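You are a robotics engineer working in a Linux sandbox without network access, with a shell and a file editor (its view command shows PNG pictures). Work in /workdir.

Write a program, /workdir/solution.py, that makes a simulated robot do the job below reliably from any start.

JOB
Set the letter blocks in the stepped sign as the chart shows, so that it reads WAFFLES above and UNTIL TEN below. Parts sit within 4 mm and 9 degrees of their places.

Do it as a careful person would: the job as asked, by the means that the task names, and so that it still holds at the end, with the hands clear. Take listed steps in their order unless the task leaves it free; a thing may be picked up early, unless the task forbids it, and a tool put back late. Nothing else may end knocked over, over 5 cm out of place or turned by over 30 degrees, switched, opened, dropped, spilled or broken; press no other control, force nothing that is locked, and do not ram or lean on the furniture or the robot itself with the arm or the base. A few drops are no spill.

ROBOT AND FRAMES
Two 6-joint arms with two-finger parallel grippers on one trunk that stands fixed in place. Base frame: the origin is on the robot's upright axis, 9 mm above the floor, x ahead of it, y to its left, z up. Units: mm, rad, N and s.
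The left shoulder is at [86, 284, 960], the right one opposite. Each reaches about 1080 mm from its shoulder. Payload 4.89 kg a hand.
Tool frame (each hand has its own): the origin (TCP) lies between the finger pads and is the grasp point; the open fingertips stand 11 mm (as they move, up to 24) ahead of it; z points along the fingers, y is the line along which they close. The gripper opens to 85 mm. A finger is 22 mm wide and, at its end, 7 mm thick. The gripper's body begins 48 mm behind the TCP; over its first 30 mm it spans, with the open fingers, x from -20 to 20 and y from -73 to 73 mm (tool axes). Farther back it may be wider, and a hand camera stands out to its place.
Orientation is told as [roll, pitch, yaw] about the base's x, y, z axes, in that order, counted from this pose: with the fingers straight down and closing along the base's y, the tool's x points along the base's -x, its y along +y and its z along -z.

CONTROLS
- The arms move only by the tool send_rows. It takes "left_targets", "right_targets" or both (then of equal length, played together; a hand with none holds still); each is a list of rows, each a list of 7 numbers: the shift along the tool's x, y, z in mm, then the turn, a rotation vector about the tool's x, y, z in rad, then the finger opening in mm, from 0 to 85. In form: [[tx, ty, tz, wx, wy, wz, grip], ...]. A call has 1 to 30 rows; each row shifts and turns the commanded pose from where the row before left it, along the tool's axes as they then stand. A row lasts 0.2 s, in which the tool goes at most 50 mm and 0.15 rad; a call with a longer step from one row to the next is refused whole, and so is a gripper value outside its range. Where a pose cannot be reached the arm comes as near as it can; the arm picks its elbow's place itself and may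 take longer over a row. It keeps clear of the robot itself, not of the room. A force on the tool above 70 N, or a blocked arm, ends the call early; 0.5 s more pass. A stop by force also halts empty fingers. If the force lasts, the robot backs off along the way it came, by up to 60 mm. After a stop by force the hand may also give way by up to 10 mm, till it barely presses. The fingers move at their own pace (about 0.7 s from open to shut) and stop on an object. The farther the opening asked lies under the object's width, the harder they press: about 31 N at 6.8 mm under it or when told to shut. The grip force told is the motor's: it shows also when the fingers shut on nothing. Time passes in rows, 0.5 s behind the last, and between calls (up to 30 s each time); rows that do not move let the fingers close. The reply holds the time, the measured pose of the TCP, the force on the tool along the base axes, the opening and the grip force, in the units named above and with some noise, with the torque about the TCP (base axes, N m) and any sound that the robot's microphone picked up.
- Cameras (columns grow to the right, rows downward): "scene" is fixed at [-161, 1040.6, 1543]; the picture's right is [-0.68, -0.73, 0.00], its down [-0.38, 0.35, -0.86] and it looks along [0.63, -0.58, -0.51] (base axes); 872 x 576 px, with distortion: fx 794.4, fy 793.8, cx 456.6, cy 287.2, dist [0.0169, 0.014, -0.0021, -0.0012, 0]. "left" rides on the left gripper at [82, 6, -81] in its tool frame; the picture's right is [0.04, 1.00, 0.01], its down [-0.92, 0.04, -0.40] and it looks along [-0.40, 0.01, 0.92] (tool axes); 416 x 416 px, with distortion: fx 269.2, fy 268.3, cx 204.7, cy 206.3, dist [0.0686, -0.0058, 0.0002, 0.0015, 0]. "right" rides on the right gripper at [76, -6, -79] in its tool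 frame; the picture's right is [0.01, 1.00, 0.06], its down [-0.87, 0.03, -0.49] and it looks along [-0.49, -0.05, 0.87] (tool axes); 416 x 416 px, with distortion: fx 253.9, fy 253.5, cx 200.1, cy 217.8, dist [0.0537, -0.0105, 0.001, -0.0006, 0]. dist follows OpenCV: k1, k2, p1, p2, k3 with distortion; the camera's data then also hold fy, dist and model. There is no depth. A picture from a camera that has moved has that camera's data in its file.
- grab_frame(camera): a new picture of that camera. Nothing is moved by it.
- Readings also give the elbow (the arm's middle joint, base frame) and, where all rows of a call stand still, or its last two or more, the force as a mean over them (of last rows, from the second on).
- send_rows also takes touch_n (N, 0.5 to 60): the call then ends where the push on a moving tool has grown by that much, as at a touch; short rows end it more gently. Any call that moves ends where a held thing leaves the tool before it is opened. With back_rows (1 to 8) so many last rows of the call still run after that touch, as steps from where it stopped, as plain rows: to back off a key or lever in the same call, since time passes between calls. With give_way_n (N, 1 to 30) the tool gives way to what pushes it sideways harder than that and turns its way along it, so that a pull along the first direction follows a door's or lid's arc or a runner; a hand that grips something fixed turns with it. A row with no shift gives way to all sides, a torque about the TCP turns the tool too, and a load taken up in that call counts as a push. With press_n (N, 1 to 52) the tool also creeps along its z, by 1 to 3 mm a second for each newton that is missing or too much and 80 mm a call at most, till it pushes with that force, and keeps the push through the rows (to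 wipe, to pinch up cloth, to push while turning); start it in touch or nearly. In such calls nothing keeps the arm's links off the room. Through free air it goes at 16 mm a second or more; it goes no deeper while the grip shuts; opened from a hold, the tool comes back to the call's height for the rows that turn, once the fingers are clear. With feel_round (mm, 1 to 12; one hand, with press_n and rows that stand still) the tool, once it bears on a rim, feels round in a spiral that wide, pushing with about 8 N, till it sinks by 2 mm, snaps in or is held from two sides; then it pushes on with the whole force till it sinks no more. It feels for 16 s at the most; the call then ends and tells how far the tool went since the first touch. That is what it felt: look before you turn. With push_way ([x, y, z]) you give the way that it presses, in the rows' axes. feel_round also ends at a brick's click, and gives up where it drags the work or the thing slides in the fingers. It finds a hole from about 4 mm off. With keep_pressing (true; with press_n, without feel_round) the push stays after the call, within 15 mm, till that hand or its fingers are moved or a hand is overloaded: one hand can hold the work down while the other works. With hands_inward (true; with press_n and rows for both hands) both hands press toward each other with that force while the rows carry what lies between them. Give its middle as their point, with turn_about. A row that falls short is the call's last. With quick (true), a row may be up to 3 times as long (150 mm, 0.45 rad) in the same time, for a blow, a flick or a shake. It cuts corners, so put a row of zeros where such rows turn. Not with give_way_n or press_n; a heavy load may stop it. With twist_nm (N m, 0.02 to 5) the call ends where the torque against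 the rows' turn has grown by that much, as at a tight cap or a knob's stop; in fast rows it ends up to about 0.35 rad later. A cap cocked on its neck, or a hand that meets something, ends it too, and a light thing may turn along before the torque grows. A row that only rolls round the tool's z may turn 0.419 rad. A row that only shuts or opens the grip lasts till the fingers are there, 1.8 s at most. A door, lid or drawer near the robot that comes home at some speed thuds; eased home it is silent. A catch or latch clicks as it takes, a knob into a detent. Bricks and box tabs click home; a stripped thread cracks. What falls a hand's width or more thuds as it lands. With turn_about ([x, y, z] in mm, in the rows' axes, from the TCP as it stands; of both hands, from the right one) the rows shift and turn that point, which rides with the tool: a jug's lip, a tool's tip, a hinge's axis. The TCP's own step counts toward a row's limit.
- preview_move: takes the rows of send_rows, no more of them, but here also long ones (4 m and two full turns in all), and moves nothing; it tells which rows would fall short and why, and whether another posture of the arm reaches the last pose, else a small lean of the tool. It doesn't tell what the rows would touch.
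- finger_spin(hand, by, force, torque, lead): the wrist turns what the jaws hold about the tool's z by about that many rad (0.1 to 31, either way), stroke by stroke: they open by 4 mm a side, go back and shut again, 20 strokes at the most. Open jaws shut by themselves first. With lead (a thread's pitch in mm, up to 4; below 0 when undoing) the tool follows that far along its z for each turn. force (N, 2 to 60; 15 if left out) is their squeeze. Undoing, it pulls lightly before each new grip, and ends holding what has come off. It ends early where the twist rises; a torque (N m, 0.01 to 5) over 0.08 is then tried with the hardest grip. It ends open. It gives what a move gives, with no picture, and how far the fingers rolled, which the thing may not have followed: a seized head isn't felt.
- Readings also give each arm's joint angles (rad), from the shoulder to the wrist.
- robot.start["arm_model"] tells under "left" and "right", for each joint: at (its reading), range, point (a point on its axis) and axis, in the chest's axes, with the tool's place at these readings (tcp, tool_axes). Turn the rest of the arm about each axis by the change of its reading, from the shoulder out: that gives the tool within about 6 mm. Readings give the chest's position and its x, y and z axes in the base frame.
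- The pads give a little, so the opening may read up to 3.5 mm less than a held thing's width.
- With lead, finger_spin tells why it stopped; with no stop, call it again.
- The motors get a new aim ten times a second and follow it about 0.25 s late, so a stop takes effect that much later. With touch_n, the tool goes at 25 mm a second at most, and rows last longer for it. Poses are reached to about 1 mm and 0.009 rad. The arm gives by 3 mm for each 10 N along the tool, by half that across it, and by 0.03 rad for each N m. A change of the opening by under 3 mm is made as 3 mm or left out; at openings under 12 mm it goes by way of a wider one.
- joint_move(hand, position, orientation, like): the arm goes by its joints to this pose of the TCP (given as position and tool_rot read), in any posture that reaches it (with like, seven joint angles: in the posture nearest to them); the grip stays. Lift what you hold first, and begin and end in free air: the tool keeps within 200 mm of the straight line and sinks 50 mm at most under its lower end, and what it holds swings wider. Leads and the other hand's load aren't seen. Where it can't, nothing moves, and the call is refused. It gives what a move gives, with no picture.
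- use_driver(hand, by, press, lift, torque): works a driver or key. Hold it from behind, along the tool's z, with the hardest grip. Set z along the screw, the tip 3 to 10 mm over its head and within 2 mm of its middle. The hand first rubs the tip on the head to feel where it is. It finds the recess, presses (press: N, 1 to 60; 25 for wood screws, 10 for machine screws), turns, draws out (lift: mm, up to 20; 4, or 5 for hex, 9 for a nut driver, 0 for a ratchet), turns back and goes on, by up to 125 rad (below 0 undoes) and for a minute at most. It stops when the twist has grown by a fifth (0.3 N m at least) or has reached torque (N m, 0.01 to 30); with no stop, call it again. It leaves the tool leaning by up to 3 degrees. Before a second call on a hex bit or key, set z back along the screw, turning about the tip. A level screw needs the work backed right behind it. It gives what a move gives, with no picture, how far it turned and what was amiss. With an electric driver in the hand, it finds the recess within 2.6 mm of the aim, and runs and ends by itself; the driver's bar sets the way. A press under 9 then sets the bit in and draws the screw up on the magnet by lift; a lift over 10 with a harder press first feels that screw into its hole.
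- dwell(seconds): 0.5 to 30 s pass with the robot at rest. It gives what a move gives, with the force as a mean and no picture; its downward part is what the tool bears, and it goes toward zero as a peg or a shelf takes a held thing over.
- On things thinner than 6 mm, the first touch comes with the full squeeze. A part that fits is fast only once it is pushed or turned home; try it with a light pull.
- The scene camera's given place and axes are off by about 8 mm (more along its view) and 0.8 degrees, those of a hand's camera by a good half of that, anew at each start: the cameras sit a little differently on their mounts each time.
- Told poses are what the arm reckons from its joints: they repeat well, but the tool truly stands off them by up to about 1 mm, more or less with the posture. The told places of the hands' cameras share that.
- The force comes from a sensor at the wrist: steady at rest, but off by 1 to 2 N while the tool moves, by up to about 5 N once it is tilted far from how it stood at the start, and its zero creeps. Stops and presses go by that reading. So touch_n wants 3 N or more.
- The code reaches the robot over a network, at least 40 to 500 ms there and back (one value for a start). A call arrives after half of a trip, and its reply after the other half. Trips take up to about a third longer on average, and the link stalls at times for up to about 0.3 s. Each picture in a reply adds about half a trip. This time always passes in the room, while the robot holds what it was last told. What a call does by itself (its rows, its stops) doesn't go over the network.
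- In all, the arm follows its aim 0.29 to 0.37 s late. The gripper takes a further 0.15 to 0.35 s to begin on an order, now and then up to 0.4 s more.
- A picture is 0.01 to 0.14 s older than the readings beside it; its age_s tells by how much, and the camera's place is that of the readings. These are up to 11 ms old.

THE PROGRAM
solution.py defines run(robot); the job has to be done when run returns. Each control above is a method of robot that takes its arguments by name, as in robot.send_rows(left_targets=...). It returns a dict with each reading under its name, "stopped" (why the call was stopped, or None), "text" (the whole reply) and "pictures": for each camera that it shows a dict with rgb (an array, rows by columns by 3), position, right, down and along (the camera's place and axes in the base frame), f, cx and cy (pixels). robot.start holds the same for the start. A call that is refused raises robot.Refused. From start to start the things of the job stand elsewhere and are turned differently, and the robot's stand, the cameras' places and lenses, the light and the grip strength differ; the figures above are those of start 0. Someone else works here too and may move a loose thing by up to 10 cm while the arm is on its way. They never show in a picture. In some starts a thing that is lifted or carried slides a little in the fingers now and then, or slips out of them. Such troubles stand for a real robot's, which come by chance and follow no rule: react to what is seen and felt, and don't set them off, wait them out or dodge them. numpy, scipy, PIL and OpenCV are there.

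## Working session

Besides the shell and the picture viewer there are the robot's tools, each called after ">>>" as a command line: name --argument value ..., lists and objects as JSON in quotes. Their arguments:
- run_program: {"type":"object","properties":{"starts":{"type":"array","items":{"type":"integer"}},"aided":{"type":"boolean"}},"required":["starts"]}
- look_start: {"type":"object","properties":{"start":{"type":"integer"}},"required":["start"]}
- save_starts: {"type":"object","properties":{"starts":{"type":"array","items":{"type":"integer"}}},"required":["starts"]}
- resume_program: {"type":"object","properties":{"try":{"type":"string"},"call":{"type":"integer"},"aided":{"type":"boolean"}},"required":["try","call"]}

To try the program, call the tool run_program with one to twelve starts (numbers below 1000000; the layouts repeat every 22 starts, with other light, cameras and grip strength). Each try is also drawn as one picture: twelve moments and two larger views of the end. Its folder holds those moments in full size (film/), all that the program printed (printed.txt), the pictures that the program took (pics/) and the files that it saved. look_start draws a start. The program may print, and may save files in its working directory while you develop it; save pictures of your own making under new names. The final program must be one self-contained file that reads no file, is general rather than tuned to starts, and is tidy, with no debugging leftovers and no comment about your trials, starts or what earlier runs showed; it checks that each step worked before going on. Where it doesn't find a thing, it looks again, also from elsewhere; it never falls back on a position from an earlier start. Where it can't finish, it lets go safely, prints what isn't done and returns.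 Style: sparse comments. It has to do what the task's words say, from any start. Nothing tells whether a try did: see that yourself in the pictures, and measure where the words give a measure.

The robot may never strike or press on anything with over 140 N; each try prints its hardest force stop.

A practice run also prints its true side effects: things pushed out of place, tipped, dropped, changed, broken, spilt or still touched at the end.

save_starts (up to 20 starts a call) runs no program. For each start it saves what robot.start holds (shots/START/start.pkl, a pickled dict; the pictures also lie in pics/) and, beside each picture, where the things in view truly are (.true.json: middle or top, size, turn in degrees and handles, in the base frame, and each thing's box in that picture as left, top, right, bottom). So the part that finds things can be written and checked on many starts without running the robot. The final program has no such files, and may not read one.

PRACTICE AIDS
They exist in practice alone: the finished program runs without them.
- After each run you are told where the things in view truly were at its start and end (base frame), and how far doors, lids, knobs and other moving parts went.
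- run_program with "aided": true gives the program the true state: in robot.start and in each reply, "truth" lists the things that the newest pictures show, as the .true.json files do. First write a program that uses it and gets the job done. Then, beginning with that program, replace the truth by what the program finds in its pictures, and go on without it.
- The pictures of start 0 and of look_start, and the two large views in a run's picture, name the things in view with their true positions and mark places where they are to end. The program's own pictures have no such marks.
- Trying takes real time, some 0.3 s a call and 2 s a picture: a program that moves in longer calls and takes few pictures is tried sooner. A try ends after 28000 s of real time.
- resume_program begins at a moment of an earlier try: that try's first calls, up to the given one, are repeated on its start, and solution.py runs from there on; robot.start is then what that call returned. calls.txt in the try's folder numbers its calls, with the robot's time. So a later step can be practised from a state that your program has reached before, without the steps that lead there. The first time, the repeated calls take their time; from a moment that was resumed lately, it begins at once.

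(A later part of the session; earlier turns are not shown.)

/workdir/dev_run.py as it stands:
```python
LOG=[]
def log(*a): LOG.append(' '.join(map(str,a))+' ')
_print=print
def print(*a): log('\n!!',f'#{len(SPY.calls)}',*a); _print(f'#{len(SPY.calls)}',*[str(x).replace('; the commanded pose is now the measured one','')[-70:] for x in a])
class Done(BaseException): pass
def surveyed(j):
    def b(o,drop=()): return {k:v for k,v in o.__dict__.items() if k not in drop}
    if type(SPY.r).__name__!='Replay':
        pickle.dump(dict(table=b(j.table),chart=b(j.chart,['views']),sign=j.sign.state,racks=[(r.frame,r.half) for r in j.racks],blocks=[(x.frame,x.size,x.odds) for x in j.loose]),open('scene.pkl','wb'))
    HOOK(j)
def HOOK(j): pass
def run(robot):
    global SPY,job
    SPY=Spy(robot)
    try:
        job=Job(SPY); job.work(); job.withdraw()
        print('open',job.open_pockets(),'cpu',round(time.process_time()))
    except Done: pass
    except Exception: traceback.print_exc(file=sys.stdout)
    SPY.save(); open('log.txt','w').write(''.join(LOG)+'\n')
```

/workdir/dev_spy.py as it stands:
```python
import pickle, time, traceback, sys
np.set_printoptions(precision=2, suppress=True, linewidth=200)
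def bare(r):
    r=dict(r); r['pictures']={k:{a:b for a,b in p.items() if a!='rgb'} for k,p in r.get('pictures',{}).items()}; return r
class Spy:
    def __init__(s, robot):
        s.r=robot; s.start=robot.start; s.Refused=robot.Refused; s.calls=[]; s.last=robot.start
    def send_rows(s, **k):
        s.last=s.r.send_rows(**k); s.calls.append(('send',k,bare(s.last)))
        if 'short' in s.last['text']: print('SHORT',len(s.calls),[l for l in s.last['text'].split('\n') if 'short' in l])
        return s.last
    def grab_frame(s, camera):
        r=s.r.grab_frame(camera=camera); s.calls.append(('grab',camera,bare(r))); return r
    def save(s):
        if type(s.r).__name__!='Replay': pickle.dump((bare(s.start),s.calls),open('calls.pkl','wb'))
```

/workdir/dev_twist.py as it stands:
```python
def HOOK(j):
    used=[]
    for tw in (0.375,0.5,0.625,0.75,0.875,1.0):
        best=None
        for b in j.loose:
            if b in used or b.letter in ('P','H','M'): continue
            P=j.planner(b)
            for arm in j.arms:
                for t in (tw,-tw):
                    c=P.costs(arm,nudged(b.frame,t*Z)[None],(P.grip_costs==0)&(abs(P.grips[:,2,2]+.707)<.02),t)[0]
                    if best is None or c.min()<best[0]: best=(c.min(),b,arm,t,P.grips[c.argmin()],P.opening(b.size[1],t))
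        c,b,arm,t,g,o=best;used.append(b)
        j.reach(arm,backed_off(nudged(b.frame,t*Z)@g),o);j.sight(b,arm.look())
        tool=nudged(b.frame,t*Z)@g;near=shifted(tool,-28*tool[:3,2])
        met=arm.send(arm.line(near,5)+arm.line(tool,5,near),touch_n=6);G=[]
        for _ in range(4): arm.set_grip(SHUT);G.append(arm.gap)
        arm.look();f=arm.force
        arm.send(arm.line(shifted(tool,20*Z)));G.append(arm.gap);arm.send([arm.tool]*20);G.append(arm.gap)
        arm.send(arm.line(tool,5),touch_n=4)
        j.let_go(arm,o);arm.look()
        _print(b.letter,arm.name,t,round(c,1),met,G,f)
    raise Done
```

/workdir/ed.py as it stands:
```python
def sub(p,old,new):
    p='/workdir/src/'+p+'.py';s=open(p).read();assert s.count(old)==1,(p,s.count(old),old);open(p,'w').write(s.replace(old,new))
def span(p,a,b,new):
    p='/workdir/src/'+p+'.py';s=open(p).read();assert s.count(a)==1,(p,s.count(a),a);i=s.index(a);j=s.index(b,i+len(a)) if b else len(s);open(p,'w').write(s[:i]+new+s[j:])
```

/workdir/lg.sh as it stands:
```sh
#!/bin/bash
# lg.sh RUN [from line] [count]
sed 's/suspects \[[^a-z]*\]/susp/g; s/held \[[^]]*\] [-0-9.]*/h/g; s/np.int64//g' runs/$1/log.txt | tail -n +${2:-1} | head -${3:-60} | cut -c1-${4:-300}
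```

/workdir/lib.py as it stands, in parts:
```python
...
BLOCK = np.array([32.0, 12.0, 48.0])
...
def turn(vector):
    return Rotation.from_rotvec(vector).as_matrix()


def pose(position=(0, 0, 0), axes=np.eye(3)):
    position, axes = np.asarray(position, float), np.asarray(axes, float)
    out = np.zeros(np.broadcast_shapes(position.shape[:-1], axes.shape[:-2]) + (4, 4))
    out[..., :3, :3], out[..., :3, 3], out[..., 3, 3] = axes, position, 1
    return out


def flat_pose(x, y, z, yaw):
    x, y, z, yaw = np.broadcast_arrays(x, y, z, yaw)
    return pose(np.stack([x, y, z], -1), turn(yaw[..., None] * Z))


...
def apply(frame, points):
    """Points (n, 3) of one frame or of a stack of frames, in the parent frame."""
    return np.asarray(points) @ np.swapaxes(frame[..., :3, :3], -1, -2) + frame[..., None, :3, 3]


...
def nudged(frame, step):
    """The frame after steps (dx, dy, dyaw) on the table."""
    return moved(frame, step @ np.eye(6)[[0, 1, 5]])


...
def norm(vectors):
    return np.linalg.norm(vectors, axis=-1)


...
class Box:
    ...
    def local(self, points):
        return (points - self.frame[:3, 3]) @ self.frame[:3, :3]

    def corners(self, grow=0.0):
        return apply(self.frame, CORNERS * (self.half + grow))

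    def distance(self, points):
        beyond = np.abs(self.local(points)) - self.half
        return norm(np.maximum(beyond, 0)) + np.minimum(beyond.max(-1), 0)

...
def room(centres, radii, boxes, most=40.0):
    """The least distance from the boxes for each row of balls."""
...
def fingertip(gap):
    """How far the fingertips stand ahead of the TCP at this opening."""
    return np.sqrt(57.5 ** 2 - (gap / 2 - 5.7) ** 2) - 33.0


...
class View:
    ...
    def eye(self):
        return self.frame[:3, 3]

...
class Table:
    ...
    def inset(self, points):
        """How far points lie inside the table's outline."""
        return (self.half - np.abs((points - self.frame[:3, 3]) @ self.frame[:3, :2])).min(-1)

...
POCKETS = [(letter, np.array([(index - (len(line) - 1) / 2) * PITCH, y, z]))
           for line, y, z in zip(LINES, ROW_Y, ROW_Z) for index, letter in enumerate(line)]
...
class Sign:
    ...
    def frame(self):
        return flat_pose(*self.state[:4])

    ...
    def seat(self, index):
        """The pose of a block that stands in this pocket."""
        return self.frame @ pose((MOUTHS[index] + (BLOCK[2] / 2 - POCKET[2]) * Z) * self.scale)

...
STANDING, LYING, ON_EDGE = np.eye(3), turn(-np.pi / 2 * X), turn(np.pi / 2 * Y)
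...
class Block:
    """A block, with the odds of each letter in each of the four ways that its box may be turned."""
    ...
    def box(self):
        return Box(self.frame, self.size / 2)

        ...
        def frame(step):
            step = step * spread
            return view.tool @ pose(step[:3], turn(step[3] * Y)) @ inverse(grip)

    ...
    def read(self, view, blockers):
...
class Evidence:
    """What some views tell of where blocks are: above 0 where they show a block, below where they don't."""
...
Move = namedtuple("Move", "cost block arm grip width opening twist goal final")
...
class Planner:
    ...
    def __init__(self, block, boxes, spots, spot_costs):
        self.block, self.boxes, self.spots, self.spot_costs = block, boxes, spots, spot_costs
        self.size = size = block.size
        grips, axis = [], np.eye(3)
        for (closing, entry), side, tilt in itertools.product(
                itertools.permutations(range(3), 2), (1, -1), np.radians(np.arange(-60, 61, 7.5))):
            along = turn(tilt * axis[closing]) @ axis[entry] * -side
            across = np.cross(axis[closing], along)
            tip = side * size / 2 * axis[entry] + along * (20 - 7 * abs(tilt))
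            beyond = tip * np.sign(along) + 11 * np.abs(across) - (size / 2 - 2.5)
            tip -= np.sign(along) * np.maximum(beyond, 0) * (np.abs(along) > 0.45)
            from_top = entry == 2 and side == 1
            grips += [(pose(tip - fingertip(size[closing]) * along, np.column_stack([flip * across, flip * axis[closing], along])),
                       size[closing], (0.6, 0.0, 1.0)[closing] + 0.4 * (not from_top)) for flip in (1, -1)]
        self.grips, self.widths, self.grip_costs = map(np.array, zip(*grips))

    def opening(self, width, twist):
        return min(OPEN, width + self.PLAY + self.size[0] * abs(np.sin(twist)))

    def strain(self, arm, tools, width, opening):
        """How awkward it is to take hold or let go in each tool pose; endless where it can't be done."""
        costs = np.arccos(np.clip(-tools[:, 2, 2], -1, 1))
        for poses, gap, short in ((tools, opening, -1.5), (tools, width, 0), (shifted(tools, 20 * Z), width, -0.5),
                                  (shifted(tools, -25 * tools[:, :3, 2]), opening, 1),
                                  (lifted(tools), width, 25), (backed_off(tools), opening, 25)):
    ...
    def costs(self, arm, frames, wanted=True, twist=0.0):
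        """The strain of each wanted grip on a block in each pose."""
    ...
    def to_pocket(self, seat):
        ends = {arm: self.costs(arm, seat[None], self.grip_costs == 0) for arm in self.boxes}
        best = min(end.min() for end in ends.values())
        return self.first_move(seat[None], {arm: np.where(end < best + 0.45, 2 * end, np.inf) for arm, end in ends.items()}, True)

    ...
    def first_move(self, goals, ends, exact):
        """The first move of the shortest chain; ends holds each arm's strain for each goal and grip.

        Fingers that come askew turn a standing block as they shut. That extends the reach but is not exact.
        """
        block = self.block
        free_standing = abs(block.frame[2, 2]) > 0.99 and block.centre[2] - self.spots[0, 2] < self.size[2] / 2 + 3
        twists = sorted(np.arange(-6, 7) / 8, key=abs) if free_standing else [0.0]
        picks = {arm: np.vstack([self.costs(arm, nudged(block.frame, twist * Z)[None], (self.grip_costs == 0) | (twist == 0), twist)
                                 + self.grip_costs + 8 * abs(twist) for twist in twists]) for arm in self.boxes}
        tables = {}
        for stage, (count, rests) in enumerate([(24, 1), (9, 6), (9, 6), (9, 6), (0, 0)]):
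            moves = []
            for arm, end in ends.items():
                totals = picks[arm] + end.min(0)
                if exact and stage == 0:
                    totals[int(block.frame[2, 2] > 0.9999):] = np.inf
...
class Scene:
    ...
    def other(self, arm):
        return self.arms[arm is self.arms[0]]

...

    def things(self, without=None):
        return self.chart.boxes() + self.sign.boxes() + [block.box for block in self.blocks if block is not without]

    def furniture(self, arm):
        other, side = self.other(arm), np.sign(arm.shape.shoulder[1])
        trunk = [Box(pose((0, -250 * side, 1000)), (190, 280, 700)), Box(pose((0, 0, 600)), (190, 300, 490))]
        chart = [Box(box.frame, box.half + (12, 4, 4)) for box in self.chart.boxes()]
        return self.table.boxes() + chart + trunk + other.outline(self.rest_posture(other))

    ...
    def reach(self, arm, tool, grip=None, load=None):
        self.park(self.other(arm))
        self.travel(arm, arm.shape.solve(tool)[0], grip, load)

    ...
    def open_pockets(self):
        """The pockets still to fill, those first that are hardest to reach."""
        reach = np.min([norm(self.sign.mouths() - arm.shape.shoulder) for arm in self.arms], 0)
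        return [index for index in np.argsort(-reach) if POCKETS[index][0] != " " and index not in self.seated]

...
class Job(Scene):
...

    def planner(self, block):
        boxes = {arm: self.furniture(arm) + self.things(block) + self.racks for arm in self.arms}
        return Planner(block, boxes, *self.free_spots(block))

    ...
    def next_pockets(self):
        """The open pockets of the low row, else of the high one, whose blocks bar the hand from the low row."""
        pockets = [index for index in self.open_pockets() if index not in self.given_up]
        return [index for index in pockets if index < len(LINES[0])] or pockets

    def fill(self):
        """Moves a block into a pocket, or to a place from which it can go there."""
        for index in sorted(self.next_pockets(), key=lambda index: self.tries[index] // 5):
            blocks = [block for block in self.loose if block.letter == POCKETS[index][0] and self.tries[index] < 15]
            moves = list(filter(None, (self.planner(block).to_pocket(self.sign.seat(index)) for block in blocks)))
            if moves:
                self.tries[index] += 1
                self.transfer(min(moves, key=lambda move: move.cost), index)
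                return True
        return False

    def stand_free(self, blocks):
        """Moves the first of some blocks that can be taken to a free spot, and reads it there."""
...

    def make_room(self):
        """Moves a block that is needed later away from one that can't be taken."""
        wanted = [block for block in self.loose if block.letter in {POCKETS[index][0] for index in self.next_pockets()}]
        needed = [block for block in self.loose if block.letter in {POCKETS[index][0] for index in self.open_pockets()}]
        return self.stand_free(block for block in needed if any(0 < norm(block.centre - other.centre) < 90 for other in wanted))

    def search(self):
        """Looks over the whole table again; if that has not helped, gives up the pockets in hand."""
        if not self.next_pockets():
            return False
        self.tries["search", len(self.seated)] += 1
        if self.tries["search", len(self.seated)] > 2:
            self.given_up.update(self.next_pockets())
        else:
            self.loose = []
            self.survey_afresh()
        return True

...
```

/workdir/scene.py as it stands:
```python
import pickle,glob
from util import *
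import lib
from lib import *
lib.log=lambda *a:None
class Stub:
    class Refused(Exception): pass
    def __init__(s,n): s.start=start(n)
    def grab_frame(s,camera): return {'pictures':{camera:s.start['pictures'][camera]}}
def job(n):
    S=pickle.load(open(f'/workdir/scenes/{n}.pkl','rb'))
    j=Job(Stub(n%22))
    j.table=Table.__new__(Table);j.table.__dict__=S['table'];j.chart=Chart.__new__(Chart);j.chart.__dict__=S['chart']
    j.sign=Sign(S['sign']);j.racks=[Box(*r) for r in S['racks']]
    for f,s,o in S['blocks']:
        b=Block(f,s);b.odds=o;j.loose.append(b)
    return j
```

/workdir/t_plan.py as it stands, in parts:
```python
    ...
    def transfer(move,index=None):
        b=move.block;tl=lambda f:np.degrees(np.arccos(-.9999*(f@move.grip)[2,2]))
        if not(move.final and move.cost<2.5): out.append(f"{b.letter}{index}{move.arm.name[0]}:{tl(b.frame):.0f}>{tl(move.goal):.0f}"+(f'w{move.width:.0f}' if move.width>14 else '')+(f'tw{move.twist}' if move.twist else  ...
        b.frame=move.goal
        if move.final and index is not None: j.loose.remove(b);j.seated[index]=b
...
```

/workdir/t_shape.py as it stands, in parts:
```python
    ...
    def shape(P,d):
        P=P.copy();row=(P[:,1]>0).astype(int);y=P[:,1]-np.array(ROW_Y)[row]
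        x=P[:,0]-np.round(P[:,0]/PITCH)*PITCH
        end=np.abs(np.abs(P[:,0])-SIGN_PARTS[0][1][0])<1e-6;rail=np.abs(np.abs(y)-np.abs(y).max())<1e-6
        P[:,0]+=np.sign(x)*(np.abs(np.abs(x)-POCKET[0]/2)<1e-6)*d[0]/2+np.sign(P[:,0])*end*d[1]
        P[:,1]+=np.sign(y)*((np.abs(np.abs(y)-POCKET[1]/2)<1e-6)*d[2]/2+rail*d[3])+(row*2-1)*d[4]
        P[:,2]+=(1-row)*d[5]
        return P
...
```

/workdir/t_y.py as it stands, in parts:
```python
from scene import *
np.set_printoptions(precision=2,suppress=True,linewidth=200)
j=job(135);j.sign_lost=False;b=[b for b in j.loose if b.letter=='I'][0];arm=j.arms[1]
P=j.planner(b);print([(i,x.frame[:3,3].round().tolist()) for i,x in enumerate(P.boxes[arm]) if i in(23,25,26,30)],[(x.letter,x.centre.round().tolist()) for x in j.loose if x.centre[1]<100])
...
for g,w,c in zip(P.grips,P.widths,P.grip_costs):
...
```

```bash
cd /workdir && python3 - <<'E'
from ed import *
span('p6_arm','        grips, axis = [], np.eye(3)','    def opening','''        grips, axis = [], np.eye(3)

        def add(tip, along, closing, cost, twistable):
            grips.extend((pose(tip - fingertip(size[closing]) * along, np.column_stack([np.cross(way, along), way, along])),
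                          size[closing], cost, twistable) for way in (axis[closing], -axis[closing]))

        for (closing, entry), side, tilt in itertools.product(
                itertools.permutations(range(3), 2), (1, -1), np.radians(np.arange(-60, 61, 7.5))):
            along = turn(tilt * axis[closing]) @ axis[entry] * -side
            tip = side * size / 2 * axis[entry] + along * (20 - 7 * abs(tilt))
            beyond = tip * np.sign(along) + 11 * np.abs(np.cross(axis[closing], along)) - (size / 2 - 2.5)
            tip -= np.sign(along) * np.maximum(beyond, 0) * (np.abs(along) > 0.45)
            cost = (0.6, 0.0, 1.0)[closing] + 0.4 * (entry != 2 or side != 1)
            add(tip, along, closing, cost, cost == 0)
        # Grips on an upper corner reach farthest.
        for side, tilt in itertools.product((1, -1), np.radians(np.arange(30, 57, 3.75))):
            along = turn(side * tilt * Y) @ -Z
            add(size * (side / 4, 0, 0.5) + along * (17 - 7 * tilt), along, 1, 1.6, True)
        self.grips, self.widths, self.grip_costs, self.twistable = map(np.array, zip(*grips))

''')
sub('p6_arm','(self.grip_costs == 0) | (twist == 0)','self.twistable | (twist == 0)')
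sub('p7_job','''    def things(self, without=None):
        return self.chart.boxes() + self.sign.boxes() + [block.box for block in self.blocks if block is not without]''','''    def things(self, *without):
        return self.chart.boxes() + self.sign.boxes() + [block.box for block in self.blocks if block not in without]''')
sub('p8_set','''    def planner(self, block):
        boxes = {arm: self.furniture(arm) + self.things(block) + self.racks''','''    def planner(self, block, *ignored):
        boxes = {arm: self.furniture(arm) + self.things(block, *ignored) + self.racks''')
sub('p8_set','''            blocks = [block for block in self.loose if block.letter == POCKETS[index][0] and self.tries[index] < 15]
            moves = list(filter(None, (self.planner(block).to_pocket(self.sign.seat(index)) for block in blocks)))
''','''            moves = list(filter(None, (self.planner(block).to_pocket(self.sign.seat(index)) for block in self.suiting(index))))
''')
sub('p8_set','''    def fill(self):''','''    def suiting(self, *pockets):
        letters = {POCKETS[index][0] for index in pockets if self.tries[index] < 15}
        return [block for block in self.loose if block.letter in letters]

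    def fill(self):''')
span('p8_set','    def make_room','    def search','''    def make_room(self):
        """Moves a block that is needed later out of the way of one that can't be taken."""
        for index in self.next_pockets():
            for block in self.suiting(index):
                others = sorted(self.suiting(*self.open_pockets()), key=lambda other: norm(other.centre - block.centre))[1:7]
                groups = (others[count::-1] for count in range(len(others)))
                if self.stand_free(next((group for group in groups if self.planner(block, *group).to_pocket(self.sign.seat(index))), [])):
                    return True
        return False

''')
s=open('dev_twist.py').read()
s=s.replace('(0.375,0.5,0.625,0.75,0.875,1.0)','(0,0.375,0.5,0.625,0.75)').replace('(P.grip_costs==0)&','(P.grip_costs==1.6)&')
i=s.index('        j.reach(');s=s[:i]+'''        m=Move(c,b,arm,g,b.size[1],o,t,nudged(b.frame,t*Z),False)
        try: j.transfer(m)
        except Trouble as e: print(e)
'''
open('dev_twist.py','w').write(s)
E
python3 build.py dev_spy.py dev_run.py dev_twist.py; python3 t_y.py | sed -n 2p; cat t_plan.py | head -30
```

```text
(np.float64(11.201987769819599), np.float64(-0.5), array([706.43, 218.37, 755.04]))
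from scene import *
import sys,time
def sim(n):
    j=job(n);j.sign_lost=False;out=[];t=time.time()
    def transfer(move,index=None):
        b=move.block;tl=lambda f:np.degrees(np.arccos(-.9999*(f@move.grip)[2,2]))
        if not(move.final and move.cost<2.5): out.append(f"{b.letter}{index}{move.arm.name[0]}:{tl(b.frame):.0f}>{tl(move.goal):.0f}"+(f'w{move.width:.0f}' if move.width>14 else '')+(f'tw{move.twist}' if move.twist else '')+('F' if move.final else ''))
        b.frame=move.goal
        if move.final and index is not None: j.loose.remove(b);j.seated[index]=b
    j.transfer=transfer
    for b in j.loose:
        if not b.letter and j.lacking(): b.odds[0,list(STROKES).index(list(Counter(''.join(LINES).replace(' ',''))-Counter(x.letter for x in j.loose))[0])]=999
    while j.fill() or j.make_room(): pass
    print(n,'OPEN' if j.open_pockets() else 'ok',[int(i) for i in j.next_pockets()],' '.join(out),f'{time.time()-t:.0f}s',flush=True)
    return j
if __name__=='__main__':
    for n in sys.argv[1:]: sim(int(n))
```

>>> run_program --starts '[157,156]' --aided true

```text
start 157: the program ran to its end; ended at 977 s after 374 calls; force stops 0; side effects: none; picture: runs/022_start157/film.png
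truly, at the start (base frame, mm): stepped sign middle [860.0, 282.0, 761.0], turned -69.0 degrees; letter n block middle [711.0, 208.0, 754.0], turned 30.0 degrees; letter f block middle [1016.0, 527.0, 754.0], turned -7.0 degrees; letter s block middle [886.0, 634.0, 754.0], turned -129.0 degrees; letter f block middle [911.0, 423.0, 754.0], turned 102.0 degrees; letter l block middle [624.0, 406.0, 754.0], turned -102.0 degrees; letter w block middle [674.0, 670.0, 754.0], turned -50.0 degrees; letter t block middle [675.0, 275.0, 754.0], turned 101.0 degrees; letter t block middle [727.0, 353.0, 754.0], turned -82.0 degrees; letter a block middle [727.0, -150.0, 754.0], turned 88.0 degrees; letter n block middle [920.0, -166.0, 754.0], turned 39.0 degrees; letter l block middle [1006.0, 50.0, 754.0], turned -86.0 degrees; letter e block middle [768.0, 235.0, 754.0], turned -106.0 degrees; letter i block middle [1072.0, -89.0, 754.0], turned -138.0 degrees; letter u block middle [759.0, -63.0, 754.0], turned -103.0 degrees; letter e block middle [862.0, 75.0, 754.0], turned 89.0 degrees
truly, at the end (base frame, mm): stepped sign middle [861.0, 282.0, 761.0], turned -69.0 degrees; letter n block middle [888.0, 140.0, 768.0], turned -68.0 degrees; letter f block middle [872.0, 325.0, 801.0], turned -69.0 degrees; letter s block middle [924.0, 192.0, 801.0], turned -68.0 degrees; letter f block middle [885.0, 291.0, 801.0], turned -69.0 degrees; letter l block middle [836.0, 272.0, 768.0], turned -69.0 degrees; letter w block middle [846.0, 391.0, 801.0], turned -69.0 degrees; letter t block middle [862.0, 206.0, 768.0], turned -68.0 degrees; letter t block middle [811.0, 339.0, 768.0], turned -68.0 degrees; letter a block middle [859.0, 358.0, 801.0], turned -69.0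 degrees; letter n block middle [797.0, 372.0, 768.0], turned -68.0 degrees; letter l block middle [898.0, 258.0, 801.0], turned -69.0 degrees; letter e block middle [876.0, 173.0, 768.0], turned -69.0 degrees; letter i block middle [822.0, 306.0, 768.0], turned -68.0 degrees; letter u block middle [783.0, 405.0, 768.0], turned -69.0 degrees; letter e block middle [912.0, 225.0, 801.0], turned -69.0 degrees
#374 open [] cpu 93

start 156: the program ran to its end; ended at 1783 s after 631 calls; force stops 0; side effects: none; picture: runs/022_start156/film.png
truly, at the start (base frame, mm): stepped sign middle [889.0, 14.0, 763.0], turned 87.0 degrees; letter n block middle [808.0, 183.0, 756.0], turned 132.0 degrees; letter f block middle [969.0, 304.0, 756.0], turned 4.0 degrees; letter s block middle [644.0, 418.0, 756.0], turned 136.0 degrees; letter f block middle [711.0, 150.0, 756.0], turned 163.0 degrees; letter l block middle [654.0, 321.0, 756.0], turned -102.0 degrees; letter w block middle [946.0, 354.0, 756.0], turned 21.0 degrees; letter t block middle [895.0, 457.0, 756.0], turned -11.0 degrees; letter t block middle [926.0, 218.0, 756.0], turned 22.0 degrees; letter a block middle [711.0, -138.0, 756.0], turned -164.0 degrees; letter n block middle [774.0, 17.0, 756.0], turned -19.0 degrees; letter l block middle [1016.0, -198.0, 756.0], turned 169.0 degrees; letter e block middle [672.0, -313.0, 756.0], turned 89.0 degrees; letter i block middle [1045.0, -151.0, 756.0], turned -62.0 degrees; letter u block middle [939.0, -346.0, 756.0], turned 114.0 degrees; letter e block middle [828.0, -435.0, 756.0], turned 63.0 degrees
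truly, at the end (base frame, mm): stepped sign middle [889.0, 14.0, 763.0], turned 87.0 degrees; letter n block middle [922.0, 160.0, 769.0], turned 87.0 degrees; letter f block middle [862.0, 16.0, 804.0], turned 87.0 degrees; letter s block middle [868.0, 126.0, 804.0], turned 87.0 degrees; letter f block middle [860.0, -22.0, 804.0], turned 87.0 degrees; letter l block middle [916.0, 13.0, 769.0], turned 87.0 degrees; letter w block middle [857.0, -95.0, 804.0], turned 87.0 degrees; letter t block middle [913.0, -60.0, 769.0], turned 87.0 degrees; letter t block middle [995.0, 65.0, 738.0], turned 81.0 degrees; letter a block middle [858.0, -58.0, 804.0], turned 87.0 degrees; letter n block middle [911.0, -98.0, 769.0], turned 87.0 degrees; letter l block middle [863.0, 52.0, 804.0], turned 87.0 degrees; letter e block middle [921.0, 124.0, 769.0], turned 87.0 degrees; letter i block middle [915.0, -23.0, 769.0], turned 87.0 degrees; letter u block middle [910.0, -134.0, 769.0], turned 87.0 degrees; letter e block middle [865.0, 89.0, 804.0], turned 87.0 degrees
#238 Setback: t arrive (stopped in row 13 (left hand): the held thing left the tool)
#442 Setback: t arrive (stopped in row 13 (left hand): the held thing left the tool)
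#631 open [np.int64(6)] cpu 220
```

```bash
cd /workdir; ./lg.sh 022_start157 1 7 150; echo; ./lg.sh 022_start156 1 60 330 | grep -v "ok [01]\...  *$" | sed -n '1p;7,30p'; python3 calls.py 022_start156 234 240 | cut -c1-170; python3 calls.py 022_start156 239 275 q
```

```text
cal 10 10 [860.22 281.69 732.09   5.09  93.8 ] .92 .92 .88 .84 .90 .90 .93 .84 .88 .82 .86 .87 .82 .94 .82 .88 .81 .82 susp 3 1 32 views ?AEEFFHILLMNP
#70 ANone l c0.8 w11 t45 tw0 [ 727. -150.] see 0.4 0.00 0.95 h 0.75 cov 0 down -0.1 see 1.2 0.00 0.95 
#81 ENone l c0.8 w11 t45 tw0.375 [768. 235.] see 0.5 0.00 0.90 h 0.49 cov 0 down 0.3 see 2.3 0.01 0.95 
#93 TNone l c0.8 w11 t45 tw0.5 [727. 352.] see 0.2 0.01 0.96 h 0.85 cov 0 down -0.4 see 1.0 0.00 1.00 
#104 LNone l c0.8 w11 t45 tw0.625 [624. 406.] see 0.6 0.01 0.95 h 0.40 cov 0 down 0.1 see 4.3 0.00 0.96 
#115 WNone l c0.8 w11 t45 tw0.75 [673. 670.] see 2.2 0.03 0.85 h 0.84 cov 0 down 0.7 see 2.9 0.01 0.95 
#126 N8 l c0.0 w11 t1 tw0.0 F see 0.8 0.01 0.99 h 0.74 sign 1.00 sign 0.97 in -0.2 ok 0.97 

cal 10 10 [888.38  14.8  732.19   1.52  96.68] .91 .87 .84 .86 .86 .91 .84 .90 .86 .88 .57 .92 .83 .74 .83 .87 .80 .87 .86 susp 7 0 46 views ??AEEFFILLMNNPSTTUW 
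#179 I3 r c6.4 w31 t30 tw0.0 [669. -32.] see 0.9 0.00 0.84 h 0.86 cov 0 down 0.3 see 1.3 0.04 0.84 
#204 T2 l c4.0 w12 t1 tw0.0 [669. -32.] see 1.4 0.01 0.95 h 0.80 cov 0 down 0.4 see 0.6 0.01 0.95 
#231 T6 l c1.5 w12 t8 tw0.0 F see 0.4 0.00 1.00 
!! #238 Setback: the left hand did not arrive (stopped in row 13 (left hand): the held thing left the tool; the commanded pose is now the measured one) sign 0.99 .80 askew [998.  65. 738.] [1.31 1.34 1.34 1.32 1.33 1.34 1.32 1.34] [0.82 0.61 0.84 0.82 0.83 0.82 0.82 0.6 ] susp 0 0 
#293 U0 r c0.7 w12 t1 tw0.0 F see 0.5 0.02 0.99 h 0.75 sign 1.00 sign 0.90 in -0.1 ok 0.84 sign 0.94 .87 askew [994.  65. 738.] [2.3  2.31 2.37 2.37 2.31 2.38 2.29 2.3 ] [0.68 0.65 0.86 0.86 0.68 0.87 0.68 0.66] .91 .80 .80 .89 .89 .86 .86 .80 .76 .77 susp 13 0 sign 0.89 .92 .68 askew [998.  65. 738.] [1.59 1.57 1.72 1.64 1.7  1
#436 F12 l c0.3 w12 t1 tw0.0 F see 0.3 0.01 0.89 
!! #442 Setback: the left hand did not arrive (stopped in row 13 (left hand): the held thing left the tool; the commanded pose is now the measured one) sign 0.88 .82 askew [807. 151. 738.] [3.08 3.1  3.08 3.1  3.12 3.09 3.1  0.94] [0.91 0.91 0.92 0.91 0.91 0.91 0.91 0.  ] susp 0 0 
#473 F11 l c10.5 w46 t1 tw0.0 [745. -34.] see 0.0 0.01 1.00 h 0.77 cov 0 down 0.2 see 0.8 0.00 0.99 
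#484 F11 l c5.6 w31 t53 tw0.0 [745. -34.] see 1.6 0.00 0.97 h 0.70 cov 0 down -0.2 see 0.8 0.01 0.89 
#509 L13 r c3.8 w12 t23 tw0.0 [745. -34.] see 0.9 0.01 0.93 h 0.58 cov 0 down 4.1 see 0.8 0.00 0.92 
#548 E14 r c4.1 w12 t30 tw0.0 [745. -34.] see 0.3 0.00 0.91 h 0.83 cov 0 down -0.1 see 0.5 0.00 0.98 
#573 W9 l c3.0 w12 t1 tw0.0 [745. -34.] see 0.4 0.00 0.96 h 0.82 cov 0 down 0.0 see 0.8 0.01 0.96 
back UNTILENWAFFLES 7 [] 0.73 [1.21 0.04] 
!! #631 open [(6)] cpu 220 
234 grab left
235 l 14 [-10.29  -3.07  61.72] 23.0 {'touch_n': 6} 662.6 [926.2 218.2 783.7] [0.    0.134 0.377] [0.5 0.2 0.6] 22.0 
236 l 2 [0. 0. 0.] 0.0  664.6 [926.3 218.2 783.9] [0.    0.133 0.377] [ 0.4 -0.2  1.1] 11.6 
237 l 3 [ 11.64   1.47 -63.41] 0.0  666.2 [922.8 218.8 848.7] [0.    0.135 0.377] [ 1.4  0.1 -0.2] 11.6 
238 l 13 [102.56 -75.94  -1.95] 0.0  669.7 [919.1  86.5 861. ] [-0.005  0.129  1.522] [ 0.8  0.5 -1.1] 0.0 stopped in row 13 (left hand): the held thing left the tool; th
239 l 5 [ 71.61  31.34 -43.44] 85.0  671.7 [876.   28.3 913.1] [-0.044  0.149  1.152] [ 1.2  0.2 -0.8] 85.2 
240 grab left
```

View /workdir/tmp/m.png

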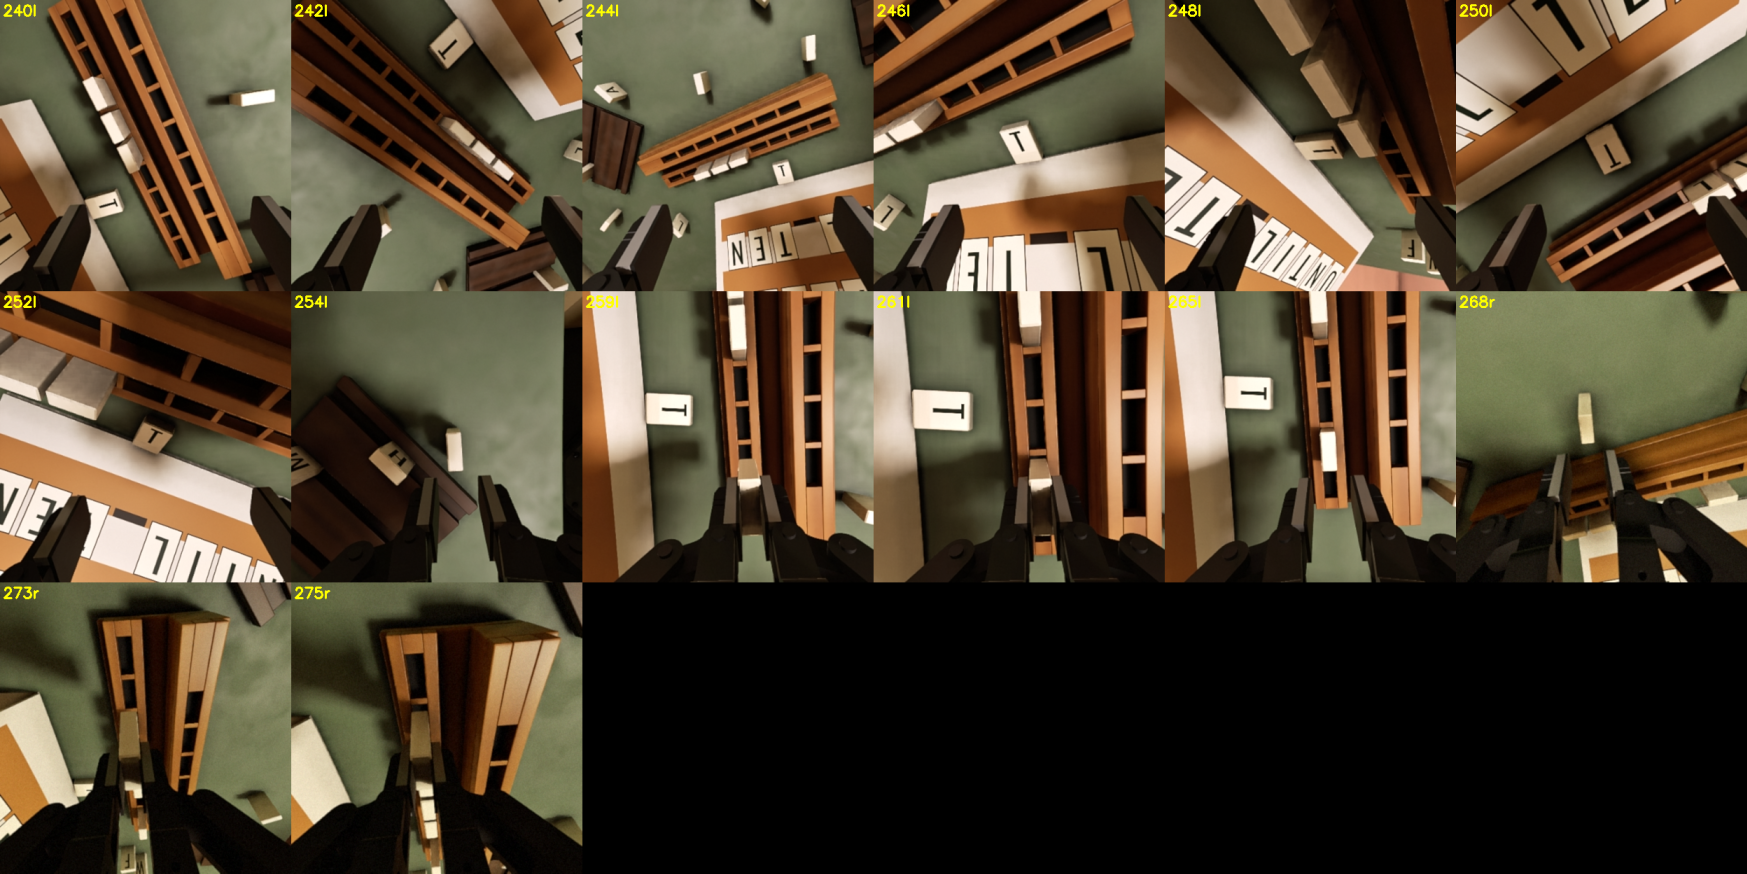

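```bash
cd /workdir && python3 t_surv.py 022 | cut -c1-100; ls scenes | tr '\n' ' '; cat > t_drop.py <<'E'
"""share of random lying poses that can't be picked"""
from scene import *
import sys
def cases(n,count):
    j=job(n);j.sign_lost=False;rng=np.random.default_rng(n);blocks=list(j.loose);order=sorted(j.open_pockets(),key=lambda i:i>8)
    while count:
        k=rng.integers(15);j.loose=list(blocks);j.seated={};b=None
        for i in order[:k+1]:
            b=next((b for b in j.loose if b.letter==POCKETS[i][0]),None)
            if b: j.loose.remove(b)
            if i!=order[k]: j.seated[i]=Block(j.sign.seat(i),BLOCK*j.sign.scale)
        if not b: continue
        u=min(1,rng.uniform(0,1.4));p=b.centre*(1-u)+u*j.sign.seat(order[k])[:3,3]+rng.normal(size=3)*45
        x=Block(flat_pose(p[0],p[1],j.table.height+b.size[1]/2,rng.uniform(0,6.3))@pose(axes=LYING),b.size)
        if room(apply(x.frame[None],Evidence.POINTS*x.size/2),np.zeros(len(Evidence.POINTS)),j.things()+j.racks)[0]<0 or j.table.inset(x.centre)<10: continue
        j.loose.append(x);count-=1;yield j,x,order[k]
def one(n):
    out=[]
    for j,x,index in cases(n,40):
        P=j.planner(x,*j.suiting(*j.open_pockets()));r=9
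        for tw in (0,.125,-.125,.25,-.25,.375,-.375,.5,-.5):
            if any(np.isfinite(P.costs(a,nudged(x.frame,tw*Z)[None],True,tw)).any() for a in j.arms): r=abs(tw);break
        out.append((r,j.sign.boxes()[0].distance(x.box.corners()).min(),j.chart.boxes()[0].distance(x.box.corners()).min(),min(k.distance(x.box.corners()).min() for k in j.racks),min(norm((x.centre-a.shape.shoulder)[:2]) for a in j.arms),j.sign.boxes()[0].local(x.centre)[1],n))
    return out
if __name__=='__main__':
    from multiprocessing import Pool
    R=np.vstack(Pool(2).map(one,[int(a) for a in sys.argv[1:]]));print({float(k):round(float((R[:,0]==k).mean()),3) for k in np.unique(R[:,0])});print(R[R[:,0]==9][:,1:].round().astype(int).tolist())
E
time OMP_NUM_THREADS=1 python3 t_drop.py 132 156 157 136 139 145 115 116 125 126 127 128 129 130 131 124
```

```text
156 sign [-0.6  0.8] tab [ 700. 1200.] -2 racks 2 err 1.3 [(None, [721.0, -300.0, 761.0]), ('M', [81
157 sign [ 0.2 -0.3] tab [ 700. 1200.] 13 racks 2 err 1.6 None=n[920.0, -166.0, 754.0]y39.0 lead0.0 
110.pkl 111.pkl 112.pkl 113.pkl 115.pkl 116.pkl 117.pkl 119.pkl 124.pkl 125.pkl 132.pkl 134.pkl 135.pkl 136.pkl 139.pkl 14.pkl 145.pkl 156.pkl 157.pkl multiprocessing.pool.RemoteTraceback: 
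"""
Traceback (most recent call last):
  File "/workdir/t_drop.py", line 19, in one
    for j,x,index in cases(n,40):
                     ~~~~~^^^^^^
  File "/workdir/t_drop.py", line 5, in cases
    j=job(n);j.sign_lost=False;rng=np.random.default_rng(n);blocks=list(j.loose);order=sorted(j.open_pockets(),key=lambda i:i>8)
  File "/workdir/scene.py", line 11, in job
    S=pickle.load(open(f'/workdir/scenes/{n}.pkl','rb'))
                  ~~~~^^^^^^^^^^^^^^^^^^^^^^^^^^^^^^^^^
FileNotFoundError: [Errno 2] No such file or directory: '/workdir/scenes/127.pkl'
"""

The above exception was the direct cause of the following exception:

Traceback (most recent call last):
  File "/workdir/t_drop.py", line 27, in <module>
    R=np.vstack(Pool(2).map(one,[int(a) for a in sys.argv[1:]]));print({float(k):round(float((R[:,0]==k).mean()),3) for k in np.unique(R[:,0])});print(R[R[:,0]==9][:,1:].round().astype(int).tolist())
                ~~~~~~~~~~~^^^^^^^^^^^^^^^^^^^^^^^^^^^^^^^^^^^^
FileNotFoundError: [Errno 2] No such file or directory: '/workdir/scenes/127.pkl'

real	0m15.001s
user	0m26.691s
sys	0m0.144s
```

```bash
cd /workdir && wc -l src/*.py && cat build.py && cat dev_run.py && cat dev_spy.py && ls runs | tail -20
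```

```text
  261 src/p1_base.py
  197 src/p2_view.py
  108 src/p3_room.py
  152 src/p4_sign.py
  294 src/p5_blocks.py
  298 src/p6_arm.py
  328 src/p7_job.py
  274 src/p8_set.py
 1912 total
import glob,sys
parts=sorted(glob.glob('/workdir/src/p*.py'))
code=''.join(open(p).read() for p in parts).rstrip()+'\n'
open('/workdir/lib.py','w').write(code)
for extra in sys.argv[1:]: code+='\n\n'+open(extra).read()
open('/workdir/solution.py','w').write(code)
LOG=[]
def log(*a): LOG.append(' '.join(map(str,a))+' ')
_print=print
def print(*a): log('\n!!',f'#{len(SPY.calls)}',*a); _print(f'#{len(SPY.calls)}',*[str(x).replace('; the commanded pose is now the measured one','')[-70:] for x in a])
class Done(BaseException): pass
def surveyed(j):
    def b(o,drop=()): return {k:v for k,v in o.__dict__.items() if k not in drop}
    if type(SPY.r).__name__!='Replay':
        pickle.dump(dict(table=b(j.table),chart=b(j.chart,['views']),sign=j.sign.state,racks=[(r.frame,r.half) for r in j.racks],blocks=[(x.frame,x.size,x.odds) for x in j.loose]),open('scene.pkl','wb'))
    HOOK(j)
def HOOK(j): pass
def run(robot):
    global SPY,job
    SPY=Spy(robot)
    try:
        job=Job(SPY); job.work(); job.withdraw()
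        print('open',job.open_pockets(),'cpu',round(time.process_time()))
    except Done: pass
    except Exception: traceback.print_exc(file=sys.stdout)
    SPY.save(); open('log.txt','w').write(''.join(LOG)+'\n')
import pickle, time, traceback, sys
np.set_printoptions(precision=2, suppress=True, linewidth=200)
def bare(r):
    r=dict(r); r['pictures']={k:{a:b for a,b in p.items() if a!='rgb'} for k,p in r.get('pictures',{}).items()}; return r
class Spy:
    def __init__(s, robot):
        s.r=robot; s.start=robot.start; s.Refused=robot.Refused; s.calls=[]; s.last=robot.start
    def send_rows(s, **k):
        s.last=s.r.send_rows(**k); s.calls.append(('send',k,bare(s.last)))
        if 'short' in s.last['text']: print('SHORT',len(s.calls),[l for l in s.last['text'].split('\n') if 'short' in l])
        return s.last
    def grab_frame(s, camera):
        r=s.r.grab_frame(camera=camera); s.calls.append(('grab',camera,bare(r))); return r
    def save(s):
        if type(s.r).__name__!='Replay': pickle.dump((bare(s.start),s.calls),open('calls.pkl','wb'))
020_start120
020_start121
020_start122
020_start123
020_start124
020_start125
020_start126
020_start127
020_start128
020_start129
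020_start130
020_start131
021_start132
021_start134
021_start135
021_start136
021_start139
021_start145
022_start156
022_start157
```

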